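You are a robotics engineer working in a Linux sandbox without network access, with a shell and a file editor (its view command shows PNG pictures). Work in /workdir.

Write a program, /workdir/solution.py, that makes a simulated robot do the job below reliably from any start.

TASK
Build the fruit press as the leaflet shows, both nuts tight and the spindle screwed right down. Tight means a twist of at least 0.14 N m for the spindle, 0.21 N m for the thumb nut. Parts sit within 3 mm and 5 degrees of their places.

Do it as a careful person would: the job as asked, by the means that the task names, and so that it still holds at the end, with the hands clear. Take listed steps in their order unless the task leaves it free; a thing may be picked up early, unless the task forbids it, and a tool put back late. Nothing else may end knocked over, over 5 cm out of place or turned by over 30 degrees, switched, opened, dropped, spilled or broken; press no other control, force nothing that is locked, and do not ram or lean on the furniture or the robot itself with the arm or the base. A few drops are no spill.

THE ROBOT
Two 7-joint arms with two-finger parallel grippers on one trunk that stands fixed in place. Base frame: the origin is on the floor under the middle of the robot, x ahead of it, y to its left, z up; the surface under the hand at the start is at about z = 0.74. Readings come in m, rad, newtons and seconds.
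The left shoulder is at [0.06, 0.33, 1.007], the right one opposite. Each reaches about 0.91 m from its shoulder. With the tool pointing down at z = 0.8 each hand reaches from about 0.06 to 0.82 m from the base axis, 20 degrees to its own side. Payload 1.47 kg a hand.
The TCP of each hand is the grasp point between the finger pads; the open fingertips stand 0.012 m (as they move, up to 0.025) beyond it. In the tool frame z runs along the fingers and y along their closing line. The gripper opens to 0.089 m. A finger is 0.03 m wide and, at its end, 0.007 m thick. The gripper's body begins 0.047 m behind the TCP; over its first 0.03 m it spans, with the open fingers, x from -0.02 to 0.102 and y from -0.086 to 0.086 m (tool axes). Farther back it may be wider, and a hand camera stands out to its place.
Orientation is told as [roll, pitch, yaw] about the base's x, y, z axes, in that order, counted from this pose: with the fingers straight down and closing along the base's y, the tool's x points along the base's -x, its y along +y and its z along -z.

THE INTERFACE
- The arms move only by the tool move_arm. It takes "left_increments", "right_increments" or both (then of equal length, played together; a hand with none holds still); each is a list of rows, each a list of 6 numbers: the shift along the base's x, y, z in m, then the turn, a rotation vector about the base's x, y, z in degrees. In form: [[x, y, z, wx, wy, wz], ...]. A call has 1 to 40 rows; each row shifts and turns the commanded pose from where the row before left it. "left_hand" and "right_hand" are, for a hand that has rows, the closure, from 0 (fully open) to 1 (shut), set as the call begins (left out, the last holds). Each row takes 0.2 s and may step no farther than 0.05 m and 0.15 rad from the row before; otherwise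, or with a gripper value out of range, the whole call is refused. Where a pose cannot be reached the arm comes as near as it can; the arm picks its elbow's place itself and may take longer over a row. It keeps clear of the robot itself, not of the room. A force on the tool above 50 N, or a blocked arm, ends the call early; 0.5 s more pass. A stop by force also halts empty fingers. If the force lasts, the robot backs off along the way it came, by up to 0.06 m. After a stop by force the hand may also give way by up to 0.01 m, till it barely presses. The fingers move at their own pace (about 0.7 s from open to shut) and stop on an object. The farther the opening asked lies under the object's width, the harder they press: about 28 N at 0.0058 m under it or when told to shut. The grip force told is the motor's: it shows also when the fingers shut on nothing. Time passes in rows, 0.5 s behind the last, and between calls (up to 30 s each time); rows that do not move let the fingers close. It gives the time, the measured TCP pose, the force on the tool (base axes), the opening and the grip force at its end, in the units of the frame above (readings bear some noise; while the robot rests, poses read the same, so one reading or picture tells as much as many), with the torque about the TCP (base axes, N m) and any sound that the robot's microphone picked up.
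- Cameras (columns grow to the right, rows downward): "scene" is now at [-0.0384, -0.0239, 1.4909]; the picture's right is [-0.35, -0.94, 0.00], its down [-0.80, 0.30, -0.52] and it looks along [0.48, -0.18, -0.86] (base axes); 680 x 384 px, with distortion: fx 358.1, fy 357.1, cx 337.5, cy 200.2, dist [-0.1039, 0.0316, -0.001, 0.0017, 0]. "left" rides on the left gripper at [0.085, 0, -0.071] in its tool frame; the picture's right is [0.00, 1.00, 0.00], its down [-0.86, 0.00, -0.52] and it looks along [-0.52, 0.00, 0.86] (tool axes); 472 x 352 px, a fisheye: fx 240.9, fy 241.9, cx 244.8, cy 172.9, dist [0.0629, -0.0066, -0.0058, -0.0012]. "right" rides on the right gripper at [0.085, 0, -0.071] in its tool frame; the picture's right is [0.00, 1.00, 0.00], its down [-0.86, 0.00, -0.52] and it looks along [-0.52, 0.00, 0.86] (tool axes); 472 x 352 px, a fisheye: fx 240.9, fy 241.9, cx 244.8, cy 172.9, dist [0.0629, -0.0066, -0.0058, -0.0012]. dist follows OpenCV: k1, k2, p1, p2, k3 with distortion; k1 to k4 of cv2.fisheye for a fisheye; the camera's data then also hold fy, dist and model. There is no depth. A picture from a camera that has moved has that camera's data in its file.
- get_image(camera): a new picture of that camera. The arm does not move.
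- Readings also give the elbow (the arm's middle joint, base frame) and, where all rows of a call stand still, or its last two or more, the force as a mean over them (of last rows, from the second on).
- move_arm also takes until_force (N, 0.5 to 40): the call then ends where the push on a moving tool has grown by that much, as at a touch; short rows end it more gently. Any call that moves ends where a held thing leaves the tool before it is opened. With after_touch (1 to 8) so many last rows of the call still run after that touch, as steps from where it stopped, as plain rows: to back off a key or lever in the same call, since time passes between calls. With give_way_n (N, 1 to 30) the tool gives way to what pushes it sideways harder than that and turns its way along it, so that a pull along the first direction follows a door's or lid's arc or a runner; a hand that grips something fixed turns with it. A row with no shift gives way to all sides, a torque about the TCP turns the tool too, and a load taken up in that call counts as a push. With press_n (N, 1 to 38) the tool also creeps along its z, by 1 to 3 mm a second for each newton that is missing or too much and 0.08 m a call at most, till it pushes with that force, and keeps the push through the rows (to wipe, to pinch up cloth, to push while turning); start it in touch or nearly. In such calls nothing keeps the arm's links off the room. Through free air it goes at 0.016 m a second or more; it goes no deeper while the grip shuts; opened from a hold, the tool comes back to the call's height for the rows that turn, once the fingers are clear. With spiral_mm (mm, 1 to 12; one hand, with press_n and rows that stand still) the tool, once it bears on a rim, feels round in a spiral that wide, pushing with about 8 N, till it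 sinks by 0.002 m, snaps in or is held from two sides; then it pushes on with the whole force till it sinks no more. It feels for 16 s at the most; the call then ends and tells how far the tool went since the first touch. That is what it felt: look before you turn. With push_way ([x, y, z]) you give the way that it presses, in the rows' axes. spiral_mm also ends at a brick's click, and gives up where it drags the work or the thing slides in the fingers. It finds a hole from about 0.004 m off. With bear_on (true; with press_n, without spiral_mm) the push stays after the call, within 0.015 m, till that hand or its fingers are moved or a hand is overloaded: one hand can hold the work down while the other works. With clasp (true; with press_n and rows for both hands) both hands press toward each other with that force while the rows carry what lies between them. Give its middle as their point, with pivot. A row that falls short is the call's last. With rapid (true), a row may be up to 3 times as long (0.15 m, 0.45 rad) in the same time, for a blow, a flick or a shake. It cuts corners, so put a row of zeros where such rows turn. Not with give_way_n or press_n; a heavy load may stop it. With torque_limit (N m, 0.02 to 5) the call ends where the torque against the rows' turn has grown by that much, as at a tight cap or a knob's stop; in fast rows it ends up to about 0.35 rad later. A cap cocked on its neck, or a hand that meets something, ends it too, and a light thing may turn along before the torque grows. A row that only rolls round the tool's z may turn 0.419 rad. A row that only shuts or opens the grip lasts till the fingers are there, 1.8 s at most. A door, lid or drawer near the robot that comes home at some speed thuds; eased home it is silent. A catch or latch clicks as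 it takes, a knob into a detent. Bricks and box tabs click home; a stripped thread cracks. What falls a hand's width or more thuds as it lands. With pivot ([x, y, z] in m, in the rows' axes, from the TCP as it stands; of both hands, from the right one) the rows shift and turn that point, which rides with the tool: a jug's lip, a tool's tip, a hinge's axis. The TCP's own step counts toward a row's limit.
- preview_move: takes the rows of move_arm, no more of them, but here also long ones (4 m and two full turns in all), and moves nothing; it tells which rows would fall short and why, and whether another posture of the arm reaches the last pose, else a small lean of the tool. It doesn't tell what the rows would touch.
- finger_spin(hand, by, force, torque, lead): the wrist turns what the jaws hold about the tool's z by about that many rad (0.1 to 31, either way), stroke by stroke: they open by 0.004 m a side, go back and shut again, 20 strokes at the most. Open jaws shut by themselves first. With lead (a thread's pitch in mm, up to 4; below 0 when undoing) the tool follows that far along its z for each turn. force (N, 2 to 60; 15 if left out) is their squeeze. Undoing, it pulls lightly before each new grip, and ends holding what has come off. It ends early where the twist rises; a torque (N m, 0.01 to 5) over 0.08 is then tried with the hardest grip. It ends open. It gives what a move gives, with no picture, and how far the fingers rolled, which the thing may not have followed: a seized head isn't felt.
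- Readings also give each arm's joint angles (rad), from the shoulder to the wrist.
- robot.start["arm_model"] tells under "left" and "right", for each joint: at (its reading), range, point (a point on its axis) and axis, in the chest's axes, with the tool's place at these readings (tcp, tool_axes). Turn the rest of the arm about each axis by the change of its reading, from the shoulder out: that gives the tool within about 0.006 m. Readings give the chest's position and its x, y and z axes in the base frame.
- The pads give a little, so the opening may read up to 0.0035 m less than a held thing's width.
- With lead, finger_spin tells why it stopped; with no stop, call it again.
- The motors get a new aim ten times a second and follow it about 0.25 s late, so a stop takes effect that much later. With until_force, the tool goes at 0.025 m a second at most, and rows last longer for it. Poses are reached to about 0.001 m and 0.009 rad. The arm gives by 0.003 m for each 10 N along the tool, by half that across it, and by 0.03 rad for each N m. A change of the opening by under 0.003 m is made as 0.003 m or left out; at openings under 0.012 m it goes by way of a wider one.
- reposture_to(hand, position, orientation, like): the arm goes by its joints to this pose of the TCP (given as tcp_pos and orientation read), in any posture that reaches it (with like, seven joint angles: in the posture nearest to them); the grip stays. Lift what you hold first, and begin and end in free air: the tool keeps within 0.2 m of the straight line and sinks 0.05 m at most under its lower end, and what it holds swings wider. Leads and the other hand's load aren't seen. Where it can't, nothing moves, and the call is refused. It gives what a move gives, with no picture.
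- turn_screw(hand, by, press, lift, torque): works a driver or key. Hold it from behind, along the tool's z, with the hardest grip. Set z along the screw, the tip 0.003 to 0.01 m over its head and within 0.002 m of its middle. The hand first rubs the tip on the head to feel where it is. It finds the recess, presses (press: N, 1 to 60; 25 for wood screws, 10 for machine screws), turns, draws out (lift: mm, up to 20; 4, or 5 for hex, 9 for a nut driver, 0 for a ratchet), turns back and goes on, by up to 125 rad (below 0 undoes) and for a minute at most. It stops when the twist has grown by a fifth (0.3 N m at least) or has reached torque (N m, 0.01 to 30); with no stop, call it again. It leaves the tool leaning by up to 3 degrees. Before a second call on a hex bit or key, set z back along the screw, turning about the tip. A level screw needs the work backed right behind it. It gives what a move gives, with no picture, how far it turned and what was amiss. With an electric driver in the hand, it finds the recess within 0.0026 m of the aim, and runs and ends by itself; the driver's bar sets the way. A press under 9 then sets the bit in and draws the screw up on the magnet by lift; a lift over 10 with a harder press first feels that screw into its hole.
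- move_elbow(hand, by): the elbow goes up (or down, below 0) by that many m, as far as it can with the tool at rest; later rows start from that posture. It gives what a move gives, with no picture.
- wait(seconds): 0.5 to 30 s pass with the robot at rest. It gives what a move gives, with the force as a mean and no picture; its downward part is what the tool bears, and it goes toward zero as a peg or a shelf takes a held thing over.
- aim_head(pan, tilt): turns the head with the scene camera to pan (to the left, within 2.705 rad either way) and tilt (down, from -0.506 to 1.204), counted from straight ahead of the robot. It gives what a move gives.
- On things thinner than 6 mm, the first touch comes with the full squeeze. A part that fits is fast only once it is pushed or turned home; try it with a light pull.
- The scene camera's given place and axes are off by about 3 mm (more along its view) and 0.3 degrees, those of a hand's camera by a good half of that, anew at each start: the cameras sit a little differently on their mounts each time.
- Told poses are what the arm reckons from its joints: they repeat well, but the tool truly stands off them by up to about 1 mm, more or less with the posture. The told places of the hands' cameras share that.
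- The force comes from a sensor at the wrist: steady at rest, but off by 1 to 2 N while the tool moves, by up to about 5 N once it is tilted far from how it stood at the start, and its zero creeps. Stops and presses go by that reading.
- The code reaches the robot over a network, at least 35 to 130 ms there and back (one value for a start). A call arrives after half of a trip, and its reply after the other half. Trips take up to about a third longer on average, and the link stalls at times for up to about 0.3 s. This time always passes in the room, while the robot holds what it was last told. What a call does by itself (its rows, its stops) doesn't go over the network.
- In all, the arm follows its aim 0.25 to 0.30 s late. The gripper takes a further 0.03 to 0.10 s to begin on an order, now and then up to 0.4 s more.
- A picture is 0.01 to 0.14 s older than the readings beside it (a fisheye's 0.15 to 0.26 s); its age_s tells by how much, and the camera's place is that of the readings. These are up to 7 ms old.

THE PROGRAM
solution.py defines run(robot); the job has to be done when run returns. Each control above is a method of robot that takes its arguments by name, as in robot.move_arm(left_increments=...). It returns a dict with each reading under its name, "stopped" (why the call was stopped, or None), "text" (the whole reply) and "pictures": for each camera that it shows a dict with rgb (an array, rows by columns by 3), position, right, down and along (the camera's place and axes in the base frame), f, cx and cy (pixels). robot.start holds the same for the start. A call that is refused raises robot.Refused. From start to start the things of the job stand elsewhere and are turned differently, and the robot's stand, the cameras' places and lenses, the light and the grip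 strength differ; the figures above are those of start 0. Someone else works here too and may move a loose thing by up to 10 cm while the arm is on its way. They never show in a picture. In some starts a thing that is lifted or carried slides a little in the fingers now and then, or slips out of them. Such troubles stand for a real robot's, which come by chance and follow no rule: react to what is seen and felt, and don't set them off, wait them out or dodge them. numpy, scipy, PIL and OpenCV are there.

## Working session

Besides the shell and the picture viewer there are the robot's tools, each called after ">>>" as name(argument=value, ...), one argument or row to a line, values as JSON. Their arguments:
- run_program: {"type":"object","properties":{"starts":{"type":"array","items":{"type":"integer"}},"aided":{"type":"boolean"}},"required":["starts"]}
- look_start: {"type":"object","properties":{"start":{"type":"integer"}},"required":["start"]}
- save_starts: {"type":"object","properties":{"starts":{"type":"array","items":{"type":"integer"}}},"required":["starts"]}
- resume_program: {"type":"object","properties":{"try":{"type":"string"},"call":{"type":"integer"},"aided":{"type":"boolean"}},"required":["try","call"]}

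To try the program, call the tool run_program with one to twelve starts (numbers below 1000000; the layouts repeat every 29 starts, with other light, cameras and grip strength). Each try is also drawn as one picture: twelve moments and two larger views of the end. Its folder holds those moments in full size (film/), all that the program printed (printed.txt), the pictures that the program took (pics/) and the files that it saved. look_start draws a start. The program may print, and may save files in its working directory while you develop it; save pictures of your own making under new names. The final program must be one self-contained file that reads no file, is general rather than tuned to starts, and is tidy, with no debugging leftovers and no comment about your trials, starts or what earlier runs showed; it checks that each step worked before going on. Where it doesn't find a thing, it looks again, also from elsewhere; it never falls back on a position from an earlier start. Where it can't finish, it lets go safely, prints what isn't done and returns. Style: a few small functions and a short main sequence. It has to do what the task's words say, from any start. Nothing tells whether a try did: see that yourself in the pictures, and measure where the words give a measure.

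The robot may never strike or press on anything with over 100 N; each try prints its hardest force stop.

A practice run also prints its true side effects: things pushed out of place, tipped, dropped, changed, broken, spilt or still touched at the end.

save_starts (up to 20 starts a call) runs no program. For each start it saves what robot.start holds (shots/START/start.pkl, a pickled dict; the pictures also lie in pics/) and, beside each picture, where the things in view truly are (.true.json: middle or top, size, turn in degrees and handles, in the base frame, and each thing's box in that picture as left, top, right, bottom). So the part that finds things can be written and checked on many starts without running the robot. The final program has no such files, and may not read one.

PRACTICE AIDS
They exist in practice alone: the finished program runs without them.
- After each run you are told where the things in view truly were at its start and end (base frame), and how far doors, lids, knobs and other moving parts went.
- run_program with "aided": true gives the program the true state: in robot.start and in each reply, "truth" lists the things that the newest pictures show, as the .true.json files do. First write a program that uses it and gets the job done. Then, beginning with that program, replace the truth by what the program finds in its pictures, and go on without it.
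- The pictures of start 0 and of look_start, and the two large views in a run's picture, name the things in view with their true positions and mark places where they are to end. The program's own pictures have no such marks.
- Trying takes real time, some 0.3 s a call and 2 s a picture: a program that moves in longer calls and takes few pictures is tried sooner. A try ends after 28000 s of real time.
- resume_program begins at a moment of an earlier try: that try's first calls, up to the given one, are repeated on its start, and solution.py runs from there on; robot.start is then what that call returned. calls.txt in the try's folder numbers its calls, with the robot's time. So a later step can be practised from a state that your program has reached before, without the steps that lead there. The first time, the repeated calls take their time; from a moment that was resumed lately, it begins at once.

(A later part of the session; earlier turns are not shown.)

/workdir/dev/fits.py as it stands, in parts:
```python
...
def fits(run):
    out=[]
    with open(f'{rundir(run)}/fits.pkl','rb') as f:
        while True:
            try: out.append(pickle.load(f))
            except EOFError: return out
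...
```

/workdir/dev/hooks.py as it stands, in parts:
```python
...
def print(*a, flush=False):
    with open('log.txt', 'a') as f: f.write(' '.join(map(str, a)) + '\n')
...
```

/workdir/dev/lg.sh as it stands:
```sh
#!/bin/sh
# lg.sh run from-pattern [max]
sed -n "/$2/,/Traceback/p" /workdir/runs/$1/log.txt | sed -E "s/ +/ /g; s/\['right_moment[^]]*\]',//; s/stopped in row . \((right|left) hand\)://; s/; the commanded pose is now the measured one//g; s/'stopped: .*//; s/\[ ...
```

>>> run_program(
  starts=[1,2,5,6],
  aided=true,
)

```text
start 1: the program ran to its end; ended at 1617 s after 778 calls; force stops 0; side effects: none; picture: runs/023_start1/film.png
truly, at the start (base frame, m): stave middle [0.481, 0.161, 0.801], turned -76.0 degrees; stave middle [0.559, 0.146, 0.801], turned -76.0 degrees; stave middle [0.506, 0.063, 0.801], turned -76.0 degrees; stave middle [0.576, 0.08, 0.801], turned -76.0 degrees; stave middle [0.542, 0.212, 0.801], turned -76.0 degrees; stave middle [0.498, 0.096, 0.801], turned -76.0 degrees; stave middle [0.584, 0.047, 0.801], turned -76.0 degrees; stave middle [0.514, 0.03, 0.801], turned -76.0 degrees; stave middle [0.551, 0.179, 0.801], turned -76.0 degrees; stave middle [0.473, 0.194, 0.801], turned -76.0 degrees; stave middle [0.567, 0.113, 0.801], turned -76.0 degrees; stave middle [0.489, 0.129, 0.801], turned -76.0 degrees; black hoop middle [0.308, 0.156, 0.749], turned -83.0 degrees; red top hoop middle [0.451, -0.412, 0.75], turned 11.0 degrees; pressing plate middle [0.393, -0.628, 0.761], turned 90.0 degrees; pressing block middle [0.53, -0.594, 0.806], turned 22.0 degrees
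truly, at the end (base frame, m): stave middle [0.463, -0.142, 0.829], turned 120.0 degrees; stave middle [0.368, -0.196, 0.829], turned -60.0 degrees; stave middle [0.369, -0.144, 0.829], turned -120.0 degrees; stave middle [0.388, -0.218, 0.829], turned -30.0 degrees; stave middle [0.415, -0.225, 0.829], turned -1.0 degrees; stave middle [0.362, -0.17, 0.829], turned -90.0 degrees; stave middle [0.389, -0.125, 0.829], turned -150.0 degrees; stave middle [0.415, -0.117, 0.829], turned 0.0 degrees; stave middle [0.442, -0.123, 0.829], turned 150.0 degrees; stave middle [0.442, -0.218, 0.829], turned -151.0 degrees; black hoop middle [0.416, -0.17, 0.799], turned 179.0 degrees; red top hoop middle [0.419, -0.174, 0.877], turned 2.0 degrees; pressing plate middle [0.416, -0.17, 0.795], turned 166.0 degrees; pressing block middle [0.416, -0.17, 0.854], turned 83.0 degrees; crossbar middle [0.414, -0.171, 0.932], turned -90.0 degrees; spindle middle [0.412, -0.173, 0.955], turned -34.0 degrees
CRASH Trouble('the right arm fell short')

start 2: the program ran to its end; ended at 1751 s after 936 calls; force stops 0; side effects: none; picture: runs/023_start2/film.png
truly, at the start (base frame, m): stave middle [0.554, 0.143, 0.801], turned -84.0 degrees; stave middle [0.629, 0.117, 0.801], turned -84.0 degrees; stave middle [0.564, 0.042, 0.801], turned -84.0 degrees; stave middle [0.636, 0.049, 0.801], turned -84.0 degrees; stave middle [0.622, 0.184, 0.801], turned -84.0 degrees; stave middle [0.561, 0.076, 0.801], turned -84.0 degrees; stave middle [0.639, 0.015, 0.801], turned -84.0 degrees; stave middle [0.568, 0.008, 0.801], turned -84.0 degrees; stave middle [0.626, 0.151, 0.801], turned -84.0 degrees; stave middle [0.551, 0.177, 0.801], turned -84.0 degrees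; stave middle [0.633, 0.083, 0.801], turned -84.0 degrees; stave middle [0.558, 0.11, 0.801], turned -84.0 degrees; black hoop middle [0.355, 0.218, 0.749], turned -123.0 degrees; red top hoop middle [0.529, -0.384, 0.75], turned -89.0 degrees; pressing plate middle [0.525, -0.627, 0.761], turned -38.0 degrees; pressing block middle [0.306, -0.527, 0.806], turned -169.0 degrees
truly, at the end (base frame, m): stave middle [0.52, -0.12, 0.829], turned -90.0 degrees; stave middle [0.438, -0.168, 0.829], turned -29.0 degrees; stave middle [0.438, -0.072, 0.829], turned -150.0 degrees; stave middle [0.513, -0.092, 0.829], turned 120.0 degrees; stave middle [0.417, -0.093, 0.829], turned 60.0 degrees; stave middle [0.493, -0.168, 0.829], turned -150.0 degrees; stave middle [0.465, -0.175, 0.829], turned 0.0 degrees; stave middle [0.513, -0.148, 0.829], turned -120.0 degrees; stave middle [0.41, -0.12, 0.829], turned 89.0 degrees; stave middle [0.417, -0.148, 0.829], turned -60.0 degrees; black hoop middle [0.466, -0.121, 0.799], turned 0.0 degrees; red top hoop middle [0.466, -0.12, 0.877], turned 1.0 degrees; pressing block middle [0.466, -0.118, 0.854], turned -94.0 degrees; crossbar middle [0.466, -0.119, 0.932], turned -90.0 degrees; spindle middle [0.466, -0.119, 0.956], turned 168.0 degrees; thumb nut middle [0.465, -0.02, 0.949], turned -92.0 degrees

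start 5: the program ran to its end; ended at 1567 s after 800 calls; force stops 0; side effects: none; picture: runs/023_start5/film.png
truly, at the start (base frame, m): stave middle [0.554, 0.165, 0.801], turned -105.0 degrees; stave middle [0.614, 0.113, 0.801], turned -105.0 degrees; stave middle [0.527, 0.066, 0.801], turned -105.0 degrees; stave middle [0.597, 0.047, 0.801], turned -105.0 degrees; stave middle [0.632, 0.179, 0.801], turned -105.0 degrees; stave middle [0.536, 0.099, 0.801], turned -105.0 degrees; stave middle [0.588, 0.015, 0.801], turned -105.0 degrees; stave middle [0.518, 0.033, 0.801], turned -105.0 degrees; stave middle [0.623, 0.146, 0.801], turned -105.0 degrees; stave middle [0.563, 0.197, 0.801], turned -105.0 degrees; stave middle [0.606, 0.08, 0.801], turned -105.0 degrees; stave middle [0.545, 0.132, 0.801], turned -105.0 degrees; black hoop middle [0.392, 0.107, 0.749], turned -91.0 degrees; red top hoop middle [0.507, -0.334, 0.75], turned -170.0 degrees; pressing plate middle [0.394, -0.68, 0.761], turned 129.0 degrees; pressing block middle [0.482, -0.503, 0.806], turned -90.0 degrees
truly, at the end (base frame, m): stave middle [0.438, -0.072, 0.829], turned 30.0 degrees; stave middle [0.513, -0.147, 0.829], turned 60.0 degrees; stave middle [0.418, -0.147, 0.829], turned 119.0 degrees; stave middle [0.52, -0.12, 0.829], turned -90.0 degrees; stave middle [0.465, -0.175, 0.829], turned 180.0 degrees; stave middle [0.41, -0.12, 0.829], turned 90.0 degrees; stave middle [0.465, -0.065, 0.829], turned -1.0 degrees; stave middle [0.438, -0.168, 0.829], turned -30.0 degrees; stave middle [0.512, -0.092, 0.829], turned -60.0 degrees; stave middle [0.493, -0.072, 0.829], turned 149.0 degrees; stave middle [0.493, -0.167, 0.829], turned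 30.0 degrees; stave middle [0.418, -0.092, 0.829], turned 60.0 degrees; black hoop middle [0.465, -0.12, 0.799], turned -180.0 degrees; red top hoop middle [0.464, -0.12, 0.877], turned -180.0 degrees; pressing plate middle [0.466, -0.12, 0.795], turned -157.0 degrees; pressing block middle [0.466, -0.12, 0.854], turned -46.0 degrees

start 6: the program ran to its end; ended at 242 s after 125 calls; force stops 0; side effects: none; picture: runs/023_start6/film.png
truly, at the start (base frame, m): stave middle [0.499, 0.04, 0.801], turned -89.0 degrees; stave middle [0.571, 0.007, 0.801], turned -89.0 degrees; stave middle [0.501, -0.062, 0.801], turned -89.0 degrees; stave middle [0.573, -0.061, 0.801], turned -89.0 degrees; stave middle [0.57, 0.075, 0.801], turned -89.0 degrees; stave middle [0.5, -0.028, 0.801], turned -89.0 degrees; stave middle [0.573, -0.095, 0.801], turned -89.0 degrees; stave middle [0.501, -0.096, 0.801], turned -89.0 degrees; stave middle [0.571, 0.041, 0.801], turned -89.0 degrees; stave middle [0.498, 0.074, 0.801], turned -89.0 degrees; stave middle [0.572, -0.027, 0.801], turned -89.0 degrees; stave middle [0.5, 0.006, 0.801], turned -89.0 degrees; black hoop middle [0.378, 0.028, 0.749], turned -93.0 degrees; red top hoop middle [0.498, -0.502, 0.75], turned -86.0 degrees; pressing plate middle [0.454, -0.764, 0.761], turned -168.0 degrees; pressing block middle [0.313, -0.615, 0.806], turned 40.0 degrees
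truly, at the end (base frame, m): stave middle [0.499, 0.04, 0.801], turned -89.0 degrees; stave middle [0.571, 0.007, 0.801], turned -89.0 degrees; stave middle [0.501, -0.062, 0.801], turned -89.0 degrees; stave middle [0.573, -0.061, 0.801], turned -89.0 degrees; stave middle [0.57, 0.075, 0.801], turned -89.0 degrees; stave middle [0.5, -0.028, 0.801], turned -89.0 degrees; stave middle [0.573, -0.095, 0.801], turned -89.0 degrees; stave middle [0.501, -0.096, 0.801], turned -89.0 degrees; stave middle [0.571, 0.042, 0.801], turned -89.0 degrees; stave middle [0.498, 0.074, 0.801], turned -89.0 degrees; stave middle [0.572, -0.027, 0.801], turned -89.0 degrees; stave middle [0.5, 0.006, 0.801], turned -89.0 degrees; black hoop middle [0.378, 0.028, 0.749], turned -93.0 degrees; red top hoop middle [0.498, -0.502, 0.75], turned -86.0 degrees; pressing plate middle [0.417, -0.27, 0.795], turned -108.0 degrees; pressing block middle [0.417, -0.27, 0.854], turned 100.0 degrees
CRASH Trouble('the left arm fell short')
```

```bash
cd /workdir; sh dev/lg.sh 023_start2 "calibrated" 330 130
```

```text
 28 43s calibrated right 0.71 [1.34 -0.55 1.66] [0.01 0.28 0.16] [466. -121.3 738.3] [0. 0. -0.06]
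 28 43s found rack 0.58+0.60 [596.42 94.41 748.5] t0 0.43+0.48 [592.93 128.08 748.5] t0
 28 43s found black hoop 0.89+0.60 [357.34 214.73 750.] t0 0.70+0.49 [528.89 -386.31 750.] t0
 28 43s found red hoop 1.09+0.62 [529.85 -385.8 750.] t0 0.41+0.24 [529.64 -404.1 750.] t0
 28 43s found crossbar 1.06+0.70 [322.84 -30.89 748.] t0 0.80+0.44 [321.95 -49.68 748.] t0
 28 43s found block 1.21+0.68 [307.21 -528.78 805.] t0 0.34+0.56 [649.41 -817.65 756.86] t89
 28 43s found plate 0.86+0.60 [525. -628.62 761.] t0 0.49+0.28 [352.67 -346.18 761.] t0
 28 43s found holder 1.20+0.71 [356.17 -346.2 755.] t0 0.50+0.41 [356.13 -360.54 755.] t0
 28 43s found thumb nut 1.31+0.75 [440.47 -516.67 749.] t0 1.29+0.72 [329.45 -437.3 749.] t0
 28 43s found thumb nut 1.29+0.72 [329.45 -437.3 749.] t0 0.52+0.50 [630.67 -806.9 749.] t0
 28 43s found spindle 0.67+0.58 [344.64 -232.27 748.63] t87 0.65+0.58 [344.4 -232.38 748.16] t88
 28 43s SAVED survey
 30 77s found plate 0.93+0.55 [525.46 -628.12 761.] t0 0.30+0.24 [512.67 -645.37 761.] t0
 30 77s PLAN plate base [0. 0. 34.] r x0 z17 lean0 c0.0 tw3/3 st0.48
 32 84s hover plate 0.55 [0.6 -0.54 0.] [0. 0. 0.]
 36 89s gripped 0.69 23.70 [0.1 -0.1 -0.1]
 43 98s in hand plate 0.65 foot [-1.52 -1.7 -2.29] [-0.11 0.2 0.09] TRUE [-0.21 2.29 1.41] tilt 0/0.2
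 46 103s anchor 0.70 [-0.06 -0.01 0.15] [0. 0. 0.]
 49 108s mouth [0.44 0.02 -7.71] [0.3 0. -1.]
 50 110s touch [0.34 0.32 0.09] [-0.2 -0.5 0.3] 23.70
 53 112s sits plate 0.72 [-0.17 -0.44 -0.95] [-0.94 0.7 0.36]
 53 112s SAVED plate
 55 116s found block 1.45+0.77 [307.08 -528.88 805.] t0 0.63+0.55 [212.55 -379.01 762.41] t89
 55 116s PLAN block base [0. 0. 48.] r x0 z100 lean0 c0.0 tw-6/3 st0.26
 57 120s hover block 0.58 [0.04 -0.25 0.] [0. 0. 0.]
 60 124s gripped 0.16 43.90 [0.3 -0.1 -0.3]
 67 133s in hand block 0.61 foot [-3.43 -1.77 -1.91] [-0.31 0.95 -0.11] TRUE [0.64 1.62 2.68] tilt 0/1.1
 70 137s anchor 0.73 [0.01 0.29 0.56] [0. 0. 0.06]
 75 144s mouth [0.02 -0.42 -8.59] [0.1 -0.2 -1.7]
 76 146s touch [0.82 0.98 -0.79] [-0.3 -1. 3.5] 43.90
 79 149s sits block 0.72 [-0.23 0.9 -1.43] [-0.19 -0.14 -0.24]
 79 149s SAVED block
 81 152s found rack 0.62+0.54 [596.22 94.54 748.5] t0 0.49+0.45 [599.61 60.82 748.5] t0
 87 164s found rack 0.60+0.54 [596.23 94.82 748.5] t0 0.45+0.43 [592.9 128.56 748.5] t0
 87 164s PLAN stave base [55. 0. 34.] r x0 z99 lean0 c1.7 tw52/66 st0.62
 91 177s hover rack 0.52 [-0.5 1.05 0.] [0. 0. 0.19]
 97 184s gripped 0.42 12.00 [0.1 -0.2 -0.5]
 104 192s in hand stave 0.71 foot [0.68 -1.03 -0.23] [-0.02 -0.43 -0.15] TRUE [1.09 0.87 0.75] tilt 1/0.1
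 107 196s anchor 0.68 [0.42 -0.59 -0.15] [0. 0. -0.14]
 112 202s mouth [-0.59 -0.08 -7.93] [-0.1 2.2 0.6]
 113 204s touch [0.41 0.02 1.17] [0.8 2.2 -0.2] 12.00
 116 207s sits stave 0.74 [-0.01 0.46 0.13] [0.18 0.12 -0.08]
 116 207s PLAN stave base [47.63 27.5 34.] r x-4 z99 lean0 c1.7 tw63/-88 st0.62
 118 214s hover rack 0.47 [0.75 -0.85 0.] [0. 0. 0.03]
 124 221s gripped 0.78 12.00 [0.1 -0.2 -0.2]
 131 232s in hand stave 0.74 foot [1.54 1.75 -3.81] [0.73 -0.42 -0.11] TRUE [0.02 -0.75 3.93] tilt 1/1.4
 134 236s anchor 0.68 [0.3 0.16 0.57] [0. 0. 0.03]
 139 243s mouth [-0.49 0.34 -8.48] [-0.1 0.3 -0.3]
 140 244s touch [-0.19 0.34 -2.28] [-0.9 1.2 2.4] 12.00
 143 247s sits stave 0.70 [0.16 0.01 0.63] [0.07 -0.08 -0.35]
 143 247s PLAN stave base [0. 55. 34.] r x0 z87 lean-15 c2.1 tw-43/61 st0.59
 145 252s hover rack 0.50 [-0.75 -0.46 0.] [0. 0. -0.15]
 148 256s gripped 0.45 22.10 [0. 0.2 0.]
 155 266s in hand stave 0.72 foot [-1.14 -1.16 -0.77] [0.05 1.05 0.] TRUE [-0.44 1.56 1.57] tilt 1/0.9
 158 270s anchor 0.59 [-0.31 -0.16 0.02] [0. 0. 0.15]
 163 277s mouth [-0.28 0.02 -7.72] [-0.2 -0.3 -0.8]
 164 278s touch [0.52 0.92 0.48] [-0.5 -0.4 0.2] 22.10
 167 281s sits stave 0.70 [0.22 -0.03 0.38] [0.27 0.07 0.3]
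 167 281s PLAN stave base [-0. -55. 34.] r x0 z87 lean0 c2.0 tw-25/69 st0.61
 169 286s hover rack 0.47 [0.34 0.09 0.] [0. 0. 0.23]
 174 292s gripped 0.71 22.10 [0.1 -0.1 -0.5]
 181 301s in hand stave 0.74 foot [-0.07 -1.3 -0.11] [-0.02 0.56 -0.11] TRUE [-0.45 0.24 0.67] tilt 1/0.7
 184 305s anchor 0.64 [0.11 -0.42 -0.16] [0. 0. -0.11]
 189 311s mouth [-0.48 0.33 -7.74] [0.6 0.9 -0.3]
 190 313s touch [0.22 0.13 1.86] [0. 0.6 -0.4] 22.10
 193 315s sits stave 0.51 [0.09 0.03 0.64] [-0.17 0.33 -0.12]
 193 315s PLAN stave base [27.5 47.63 34.] r x0 z99 lean0 c1.7 tw55/-61 st0.60
 195 320s hover rack 0.53 [-0.38 0.29 0.] [0. 0. 0.11]
 201 328s gripped 1.15 12.00 [0.2 0. -0.7]
 208 338s in hand stave 0.79 foot [1.85 -1.69 -3.22] [-0.56 -0.42 -0.4] TRUE [0.02 1.01 4.45] tilt 1/0.7
 211 342s anchor 0.70 [0.11 -0.06 0.78] [0. 0. 0.04]
 216 349s mouth [-0.69 -0.11 -8.27] [-1.3 0.7 0.1]
 217 351s touch [0.31 0.29 -3.07] [-2.9 0.6 2.] 12.00
 220 353s sits stave 0.71 [0.03 0.24 0.48] [0.08 0.23 0.84]
 220 353s PLAN stave base [47.63 -27.5 34.] r x-4 z99 lean0 c1.7 tw63/38 st0.54
 222 361s hover rack 0.54 [0.62 -0.55 0.] [0. 0. -0.13]
 225 365s gripped 0.89 12.00 [0.6 -0.4 -0.7]
 232 373s in hand stave 0.74 foot [2.08 0.37 -2.95] [0.77 -0.56 0.51] TRUE [0.5 1.02 1.87] tilt 1/0.9
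 235 377s anchor 0.66 [0.42 -0.07 0.37] [0. 0. 0.07]
 240 384s mouth [-0.78 0.46 -7.33] [0.7 0.3 -0.7]
 241 385s touch [0.02 -0.14 -1.03] [-1.7 -0.8 4.9] 12.00
 244 388s sits stave 0.58 [-2.25 0.99 0.69] [0.45 1.37 -0.51]
 244 388s PLAN stave base [27.5 -47.63 34.] r x0 z99 lean0 c1.7 tw57/10 st0.58
 246 393s hover rack 0.53 [-1.01 0.55 0.] [0. 0. 0.72]
 249 397s gripped 0.75 12.00 [0.3 -0.4 -0.6]
 256 406s in hand stave 0.57 foot [3.12 -0.87 0.84] [0.1 -1.55 -0.88] TRUE [0.48 0.87 -1.41] tilt 0/1.5
 259 410s anchor 0.66 [0.14 -0.35 -0.21] [0. 0. -0.04]
 264 416s mouth [0.05 0.5 -8.04] [0.8 -0.3 -0.7]
 265 418s touch [0.45 0.8 3.36] [0.3 -0.3 0.5] 12.00
 268 420s sits stave 0.69 [0.07 -0.74 0.41] [-0.36 0.04 0.16]
 268 420s PLAN stave base [-27.5 47.63 34.] r x-4 z99 lean0 c1.7 tw61/-4 st0.56
 270 426s hover rack 0.54 [0.74 -0.27 0.] [0. 0. -0.68]
 276 433s gripped 1.13 12.00 [0.5 -0.5 -0.1]
 283 441s in hand stave 0.74 foot [2.26 -0.25 -2.98] [0.57 -0.94 -0.31] TRUE [0.86 1.84 3.5] tilt 1/1.0
 286 446s anchor 0.53 [0.1 -0.52 0.46] [0. 0. -0.26]
 291 453s mouth [-0.34 0.6 -8.08] [0.2 -0.6 -0.7]
 292 454s touch [0.46 0.6 -1.68] [-0.5 -0.5 3.8] 12.00
 295 457s sits stave 0.73 [-0.11 -0.56 0.94] [-0.25 0.2 0.66]
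 295 457s PLAN stave base [-47.63 27.5 34.] l x-4 z99 lean0 c1.7 tw-70/110 st0.52
 311 485s calibrated left 0.67 [0.73 1.9 -4.26] [-0.06 0.11 -0.39] [465.5 -120.5 740.2] [0. 0. 0.41]
 313 490s hover rack 0.59 [-1.01 0.58 0.] [0. 0. 0.03]
 316 494s gripped 0.61 12.00 [0.3 0.3 -0.2]
 323 505s in hand stave 0.64 foot [-1.6 -1.02 0.53] [0.08 -0.11 -1.16] TRUE [0.31 0.95 -1.32] tilt 0/0.3
 326 508s anchor 0.63 [-0.21 0.65 1.65] [0. 0. 0.41]
 331 515s mouth [0.05 0.37 -7.97] [0.6 0.6 -0.2]
 332 517s touch [0.85 -0.43 0.93] [-0.2 1.5 5.9] 12.00
 335 520s sits stave 0.78 [-0.46 -0.24 2.37] [-0.29 0.01 0.36]
 335 520s PLAN stave base [-55. 0. 34.] l x4 z99 lean0 c1.7 tw113/-38 st0.53
 337 525s hover rack 0.50 [0.62 -0.93 0.] [0. 0. 0.2]
 343 532s gripped 0.81 12.00 [0. -0.2 -0.1]
 350 544s in hand stave 0.81 foot [2.66 0.81 -2.51] [0.59 -1.17 0.47] TRUE [1.54 0.53 2.3] tilt 1/1.4
 353 548s anchor 0.59 [-0.85 1. 2.16] [0. 0. -0.01]
 358 555s mouth [0.43 0.44 -7.67] [0.3 1.2 0.2]
 359 557s touch [-0.47 -0.16 -2.67] [-0.3 3. 2.3] 12.00
 362 560s sits stave 0.75 [-0.57 1.37 2.09] [0.27 -0.5 -0.45]
 362 560s PLAN stave base [-47.63 -27.5 34.] l x4 z99 lean0 c1.7 tw-60/-7 st0.56
 364 565s hover rack 0.58 [-1.39 1.32 0.] [0. 0. -0.03]
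 367 569s gripped 0.57 12.00 [0.1 -0.1 -0.1]
 374 578s in hand stave 0.79 foot [0.42 -0.14 -0.61] [0.28 -0.89 0.22] TRUE [-0.21 1.27 0.13] tilt 0/0.9
 377 582s anchor 0.66 [-0.85 0.97 1.39] [0. 0. 0.37]
 382 588s mouth [-0.34 -0.11 -8.08] [0.3 -0.6 -0.7]
 383 590s touch [-0.14 -0.31 -0.08] [-1. 1.7 6.] 12.00
 386 593s sits stave 0.77 [-0.38 -0.09 2.44] [-0.1 -0.42 0.61]
 386 593s PLAN stave base [-27.5 -47.63 34.] l x0 z99 lean0 c1.7 tw-63/23 st0.54
 388 597s hover rack 0.51 [0.21 -0.13 0.] [0. 0. -0.05]
 394 604s gripped 0.39 12.00 [0.1 -0.3 -0.4]
 401 613s in hand stave 0.83 foot [-0.69 -0.57 -0.88] [0.14 -0.48 -0.19] TRUE [0.72 0.59 0.49] tilt 0/0.5
 404 617s anchor 0.55 [-1.5 0.85 1.58] [0. 0. 0.58]
 407 622s mouth [-0.23 -0.1 -8.19] [0.1 0.1 -0.5]
 408 623s touch [0.07 -0.8 -0.39] [-1.4 1.5 4.8] 12.00
 411 626s sits stave 0.76 [-0.5 0.25 2.2] [0.09 -0.21 1.61]
 411 626s SAVED staves
 417 637s found black hoop 1.01+0.52 [356.45 215.52 750.] t0 0.34+0.30 [372.11 204.18 750.] t0
 417 637s PLAN black hoop base [0. 0. 50.] l x82 z2 lean10 c0.3 tw58/-122 st0.29
 423 650s hover black hoop 0.77 [-0.14 0.18 0.] [0. 0. 0.54]
 428 656s gripped 0.81 14.00 [0. 0. -0.4]
 435 669s in hand black hoop 0.69 foot [0.46 0.01 1.29] [-0.63 -0.2 -0.05] TRUE [0.63 -0.19 -1.73] tilt 1/0.9
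 438 672s anchor 0.72 [-0.42 1.58 2.15] [0. 0. 0.46]
 443 679s mouth [0.14 -0.12 -7.88] [0.4 0.1 -1.9]
 444 686s touch [0.54 -0.62 0.92] [0.4 -0.2 0.4] 14.00
 447 689s sits black hoop 0.69 [0.3 0.91 1.46] [-0.04 0.6 0.51]
 447 689s SAVED black_hoop
 453 700s found red hoop 1.19+0.66 [530.08 -385.52 750.] t0 0.39+0.22 [528.07 -402.72 750.] t0
 453 700s PLAN red hoop base [0. 0. 126.] r x-49 z9 lean0 c0.0 tw-29/26 st0.42
 455 705s hover red hoop 0.50 [1.02 0.23 -0.] [0. 0. 0.58]
 461 712s gripped 0.80 18.40 [0.6 -1.2 -0.3]
 468 722s in hand red hoop 0.47 foot [0.28 -0.91 0.68] [-0.84 -0.43 0.7] TRUE [0.04 -0.15 1.32] tilt 1/0.8
 471 725s anchor 0.55 [-0.01 -0.27 0.08] [0. 0. 0.26]
 476 732s mouth [0.4 0.51 -8.64] [0.5 -0.2 -2.9]
 477 734s touch [0. 1.01 0.56] [0.9 -0.5 -2.7] 18.40
 480 736s sits red hoop 0.67 [1.05 -1.41 -1.08] [-0.15 0.04 0.16]
 480 736s SAVED red_hoop
 482 739s found crossbar 1.06+0.79 [322.36 -30.82 748.] t0 0.80+0.49 [321.48 -50.83 748.] t0
 482 739s PLAN crossbar base [0. 0. 184.] r x0 z3 lean0 c0.0 tw39/63 st0.32
 484 742s hover crossbar 0.35 [3.12 -0.96 0.] [0. 0. -0.1]
 490 750s gripped 0.62 32.00 [0.6 0. -0.6]
 497 758s in hand crossbar 0.36 foot [0.15 -0.69 -0.96] [-0.01 0.79 -0.39] 
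 503 762s in hand crossbar 0.37 foot [-0.4 -0.96 -0.36] [0.01 1.17 -0.39] 
 509 766s in hand crossbar 0.42 foot [-0.46 -0.54 1.39] [-0.2 2.27 -0.48] 
 512 770s anchor 0.39 [-0.09 0.35 -0.03] [0. 0. 0.04]
 514 774s mouth [0.48 0.12 -1.96] [0.7 -0.6 -1.9]
 514 774s touch [0.48 0.12 28.04] [0.7 -0.6 -1.9] 32.00
 520 778s in hand crossbar 0.41 foot [-0.27 -0.05 0.44] [0.04 0.09 -0.05] 
 523 783s anchor 0.50 [-0.26 1.16 0.01] [0. 0. 0.02]
 528 789s mouth [0.43 0.68 -1.87] [0.7 -0.8 -1.9]
 528 789s touch [0.43 0.68 28.13] [0.7 -0.8 -1.9] 32.00
 534 794s in hand crossbar 0.45 foot [0.51 -0.19 -0.27] [0.1 3.79 -0.52] 
 537 799s anchor 0.49 [-0.5 1.3 0.03] [0. 0. 0.06]
 541 804s mouth [0.18 -0.32 -7.35] [0.6 -0.7 -3.6]
 542 806s touch [-0.12 0.48 7.25] [0.4 -0.5 -3.4] 32.00
 548 811s in hand crossbar 0.26 foot [0.45 0.14 0.22] [0.04 -0.71 -1.79] 
crossbar: the crossbar does not go in
 555 831s found crossbar 0.99+0.85 [335.46 239.07 748.] t0 0.76+0.48 [335.76 218.69 748.] t0
 561 841s found crossbar 1.18+0.79 [335.71 239.4 748.] t0 0.86+0.49 [336. 219.46 748.] t0
 561 841s PLAN crossbar base [0. 0. 184.] l x0 z3 lean-15 c0.1 tw120/-44 st0.25
 567 854s hover crossbar 0.85 [-0.63 0.29 0.] [0. 0. 0.37]
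 573 862s gripped 1.37 32.00 [-0.4 0.3 0.4]
 580 874s in hand crossbar 0.73 foot [2.42 -0.36 0.29] [-0.03 0.21 0.14] 
 583 878s anchor 0.60 [-0.11 -1. -0.05] [0. 0. 0.25]
 586 882s mouth [-0.07 -0.7 2.24] [0.2 0.8 -3.]
 586 882s touch [-0.07 -0.7 32.24] [0.2 0.8 -3.] 32.00
 592 886s in hand crossbar 0.74 foot [-0.31 0.32 0.11] [0.17 0.57 0.02] 
 595 891s anchor 0.61 [-0.42 -1.13 -0.09] [0. 0. 0.31]
 600 896s mouth [0.58 0.14 2.58] [-0.1 0.5 -2.4]
 600 896s touch [0.58 0.14 32.58] [-0.1 0.5 -2.4] 32.00
 606 901s in hand crossbar 0.76 foot [0.25 0.06 -0.43] [0.16 0.32 0.04] 
 609 905s anchor 0.58 [-0.8 0.35 -0.09] [0. 0. 0.19]
 614 911s mouth [-0.1 0.54 2.71] [0.4 0.5 -3.2]
 614 911s touch [-0.1 0.54 32.71] [0.4 0.5 -3.2] 32.00
 620 916s in hand crossbar 0.75 foot [-0.04 -0.18 0.21] [-0.17 0.18 0.03] 
 623 920s anchor 0.56 [1.6 0.58 -0.15] [0. 0. 0.02]
 625 922s mouth [0.27 0.35 3.31] [0.7 0.5 -3.]
 625 922s touch [0.27 0.35 33.31] [0.7 0.5 -3.] 32.00
 631 927s in hand crossbar 0.78 foot [0.1 0.1 -0.08] [-0.13 0.07 0.04] 
 634 931s anchor 0.57 [-0.24 -1.18 -0.01] [0. 0. 0.29]
 639 937s mouth [-0.08 0.07 2.3] [0.4 0.6 -3.2]
 639 937s touch [-0.08 0.07 32.3] [0.4 0.6 -3.2] 32.00
 645 942s in hand crossbar 0.75 foot [-0.32 -0.04 0.28] [0.09 0.2 -0.02] 
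 648 946s anchor 0.60 [-0.95 -0. -0.06] [0. 0. 0.18]
 652 951s mouth [0.13 0.92 1.26] [0.8 1.3 -3.5]
 652 951s touch [0.13 0.92 31.26] [0.8 1.3 -3.5] 32.00
crossbar: the crossbar does not go in
 663 981s found crossbar 1.10+0.77 [337.22 146.74 748.] t0 0.81+0.48 [337.09 127.3 748.] t0
 663 981s PLAN crossbar base [0. 0. 184.] r x0 z3 lean15 c0.1 tw27/61 st0.54
 665 984s hover crossbar 0.70 [0. -0.16 0.] [0. 0. -0.1]
 669 989s gripped 0.63 32.00 [0.4 0.6 -0.5]
 676 998s in hand crossbar 0.89 foot [-1.13 -1.16 -2.17] [-0.4 0.06 0.04] 
 679 1003s anchor 0.59 [0.24 -0.55 -0.04] [0. 0. -0.]
 683 1008s mouth [-0.58 -0.01 -8.57] [1.4 0.2 -3.3]
 684 1010s touch [0.72 0.69 -0.27] [-0.8 -1.1 2.3] 32.00
 687 1014s sits crossbar 0.83 [0.66 -0.04 -0.43] [0.03 0.21 -0.14]
 687 1014s SAVED crossbar
 689 1018s found thumb nut 1.39+0.91 [440.64 -517.01 749.] t0 0.27+0.91 [329.59 -438.16 749.] t0
 689 1018s PLAN thumb nut base [0. -100. 209.] r x0 z4 lean0 c0.0 tw-4/-0 st0.35
 691 1020s hover thumb nut 0.80 [1.32 -0.24 0.] [0. 0. 0.]
 697 1028s gripped 0.61 29.90 [0.7 -0.3 -0.2]
 704 1036s in hand thumb nut 0.85 foot [-1.79 -1.42 -1.23] [-0.24 0.24 -0.01] 
 707 1041s anchor 0.62 [0.23 0. -0.17] [0. 0. 0.11]
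 711 1046s mouth [0.47 0.51 -5.11] [0.8 0.1 -0.2]
 712 1064s felt [-0.13 0.31 -1.21] [-4.7 0.1 9.1] None  'the right tool went since the first touch: [-0.0005, 0.0, -0.0009]']
 713 1065s pulled 6.71 [-0.6 1.6 -1.3] None
 716 1067s sits thumb nut 0.82 [0.66 0.45 -0.98] [-0.09 0.03 0.02]
 716 1067s SAVED thumb_nut
 722 1077s axis 0.76 [0.48 -99.97 207.94]
 729 1086s gripped 0.36 29.90 [-2.6 0.1 0.8]
 730 1150s spun 30 -160.62 201.50 None  'fingers rolled: 19.548', 'strokes: 7']
 732 1151s sits thumb nut 0.58 [-0.62 -0.96 1.19] [-0.47 -0.16 -0.01]
 741 1167s gripped 0.33 29.70 [-2.9 0.7 0.8]
 742 1238s spun 30 -58.34 198.40 the twist at the wrist rose to the torque asked for  'fingers rolled: 18.239', 'strokes: 8', 
 744 1238s sits thumb nut 0.84 [0.54 -0.44 1.09] [0.36 0.02 -0.02]
 746 1242s found thumb nut 1.42+0.91 [328.68 -437.93 749.] t0 0.38+0.38 [208.49 -355.73 749.] t0
 746 1242s PLAN thumb nut base [0. 100. 209.] r x0 z4 lean0 c0.0 tw7/-7 st0.21
 748 1244s hover thumb nut 0.80 [1.27 0. 0.] [0. 0. 0.]
 751 1248s gripped 0.77 29.70 [-0.1 -0.4 0.5]
 758 1259s in hand thumb nut 0.86 foot [-2.26 -1.51 0.03] [0.08 0.15 -0.] 
 761 1263s anchor 0.60 [0.11 -0.15 0.03] [0. 0. -0.01]
 766 1269s mouth [0.5 0.61 -5.04] [0.5 -0.4 -0.2]
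 767 1275s felt [0.2 0.41 -0.24] [0.4 -0.1 0.2]  it sank and bears again, or is held from two sides  'the right tool went since th
 768 1276s pulled 8.10 [0.2 -0.6 -0.5]  the force on the tool changed by as much as was asked; the commanded pose now lies on the 
 771 1278s sits thumb nut 0.81 [0.07 0.49 -1.3] [0.46 0.13 -0.03]
 771 1278s SAVED thumb_nut
 777 1288s axis 0.65 [-0.03 99.95 206.97]
 781 1295s gripped 0.44 29.90 [-2.2 -0.7 0.]
 782 1358s spun 30 -147.46 202.30 None  'fingers rolled: 19.199', 'strokes: 7']
 784 1359s sits thumb nut 0.70 [0.03 -1.89 2.8] [-0.55 -0.69 -0.01]
 790 1370s gripped 0.38 29.70 [-2.7 -1.4 0.2]
 791 1435s spun 30 -153.06 201.50 None  'fingers rolled: 19.199', 'strokes: 7']
 793 1436s sits thumb nut 0.69 [-0.14 -1.16 -1.73] [-0.23 -0.07 -0.]
 799 1448s gripped 0.75 29.90 [-2.8 -1.6 0.3]
 800 1461s spun 30 78.04 198.40 the twist at the wrist rose to the torque asked for  'fingers rolled: 0.524', 'strokes: 2', 
 802 1462s sits thumb nut 0.54 [-0.34 0.33 -0.41] [1.18 -0.31 0.14]
 804 1466s found spindle 0.66+0.70 [344.98 -233.49 751.4] t87 0.67+0.68 [345.03 -233.45 750.94] t87
 810 1479s found spindle 0.71+0.68 [344.84 -233.26 750.82] t88 0.72+0.66 [344.83 -233.17 750.62] t89
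 810 1479s PLAN spindle table [616.05 -308.97 746.44] r x33 z58 lean0 c5.0 tw-85/-5 st0.24
 814 1497s hover spindle 0.62 [0.39 -0.33 1.03] [1.44 2.15 0.59]
 818 1502s gripped 0.24 13.60 [-0.1 -1.3 -0.6]
 825 1512s in hand spindle 0.60 foot [0.22 -0.17 -1.32] [0.76 0.08 0.53] 
 829 1518s mouth [0.73 -0.06 0.11] [0.1 -0.9 -0.3]
 829 1518s touch [0.73 -0.06 0.11] [0.1 -0.9 -0.3] 13.60
 832 1521s sits spindle 0.60 [1.73 -0.05 0.5] [-0.91 0.28 0.14]
 832 1521s PLAN spindle base [0. 0. 198.] r x0 z11 lean-64 c3.0 tw74/71 st0.47
 838 1532s hover spindle 0.64 [-1.49 -1.28 -0.11] [-0.95 -1.47 0.04]
 841 1537s gripped 0.84 13.60 [0.8 -0.3 -0.2]
 848 1548s in hand spindle 0.80 foot [1.25 -2.23 0.11] [-2.92 -0.23 2.35] 
 851 1551s anchor 0.58 [-0.36 -0.39 -0.16] [0. 0. 0.06]
 854 1555s mouth [0.13 0.56 -1.77] [-1.4 -0.9 -1.5]
 855 1561s felt [0.93 0.56 -0.77] [-0.9 0. -1.2]  it sank and bears again, or is held from two sides  'the right tool went since t
 856 1562s pulled 7.90 [-0.3 -0.3 -2.1]  the force on the tool changed by as much as was asked; the commanded pose now lies on the
 859 1564s sits spindle 0.76 [0.82 1.08 -0.84] [-1.13 0.33 4.78]
 859 1564s SAVED spindle
 867 1579s axis 0.60 [0.76 0.46 198.75]
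 874 1589s gripped 0.29 23.90 [1.8 1.3 -0.5]
 875 1598s spun 4.58 -125.61 194.58 None  'fingers rolled: 4.59', 'strokes: 2']
 877 1599s sits spindle 0.67 [-0.2 0.99 -1.84] [-0.3 0.31 0.27]
 881 1609s gripped 1.08 23.90 [-2.9 -1.2 0.6]
 882 1617s spun 3.14 -125.34 191.18 None  'fingers rolled: 3.142', 'strokes: 2']
 884 1619s sits spindle 0.68 [0.55 0.51 -0.45] [-0.92 -0.15 0.14]
 888 1628s gripped 0.20 23.90 [-3.3 -1.4 0.7]
 889 1636s spun 3.14 -125.17 188.98 None  'fingers rolled: 3.142', 'strokes: 2']
 891 1638s sits spindle 0.65 [0.38 0.55 0.21] [-0.83 -0.34 0.27]
 897 1649s gripped 0.45 23.90 [-3.3 -1.6 0.5]
 898 1657s spun 3.15 -125.66 187.68 None  'fingers rolled: 3.142', 'strokes: 2']
 900 1658s sits spindle 0.67 [0.74 1.42 -0.29] [0.05 -0.27 0.36]
 905 1669s gripped 1.11 23.90 [-4.1 -1.4 0.8]
 906 1677s spun 3.14 -125.21 187.08 None  'fingers rolled: 3.142', 'strokes: 2']
 908 1678s sits spindle 0.69 [0.45 0.73 -1.86] [-0.59 -0.19 -0.43]
 913 1689s gripped 0.44 23.90 [-4.2 -1.6 0.7]
 914 1697s spun 3.14 -125.21 183.88 None  'fingers rolled: 3.142', 'strokes: 2']
 916 1698s sits spindle 0.68 [0.25 0.59 -0.53] [-0.86 -0.03 -0.26]
 922 1710s gripped 0.68 23.90 [-4.6 -1.9 1.1]
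 923 1718s spun 3.14 -125.25 182.08 None  'fingers rolled: 3.142', 'strokes: 2']
 925 1719s sits spindle 0.65 [0.13 1.13 -1.49] [-0.53 0.11 -0.2]
 931 1731s gripped 0.31 23.90 [-3.7 -1.2 1.]
 932 1745s spun 3.14 -48.59 179.38 the twist at the wrist rose to the torque asked for  'fingers rolled: 1.466', 'strokes: 3', 
 934 1746s sits spindle 0.66 [-0.69 -0. 0.38] [-0.8 -0.37 8.89]
 932  1745s spun 3.14 -48.59 179.38 the twist at the wrist rose to the torque asked for ['right_moment: [0.1, 0.03, -0.02]', 'fingers rolled: 1.466', 
 934  1746s sits spindle 0.66 [-0.69 -0.    0.38] [-0.8  -0.37  8.89]
```

```bash
cd /workdir; python - <<'E'
import sys; sys.argv=['x']; sys.path.insert(0,'dev')
from fits import *
F=fits('023_start2')
for f in F:
    if f['shape']=='BAR' or 505<f['views'][0]<690: print(f['views'],f['shape'],round(f['match'],2),end=' | ')
E
python dev/fits.py 023_start2 3 470 484 493 512 576 583 679
```

```text
[6, 8, 10, 12, 14, 16] BAR 0.7 | [6, 8, 10, 12, 14, 16] BAR 0.44 | [482] BAR 0.79 | [482] BAR 0.49 | [484] BAR 0.35 | [493] BAR 0.36 | [499] BAR 0.37 | [505] BAR 0.42 | [512] BASE 0.39 | [516] BAR 0.41 | [523] BASE 0.5 | [530] BAR 0.45 | [537] BASE 0.49 | [544] BAR 0.26 | [555] BAR 0.85 | [555] BAR 0.48 | [555, 557, 559, 561] BAR 0.79 | [555, 557, 559, 561] BAR 0.49 | [567] BAR 0.85 | [576] BAR 0.73 | [583] BASE 0.6 | [588] BAR 0.74 | [595] BASE 0.61 | [602] BAR 0.76 | [609] BASE 0.58 | [616] BAR 0.75 | [623] BASE 0.56 | [627] BAR 0.78 | [634] BASE 0.57 | [641] BAR 0.75 | [648] BASE 0.6 | [663] BAR 0.77 | [663] BAR 0.48 | [665] BAR 0.7 | [672] BAR 0.89 | [679] BASE 0.59 | [687] BAR 0.83 | [689] NUT 0.91 | [689] NUT 0.91 | 
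```

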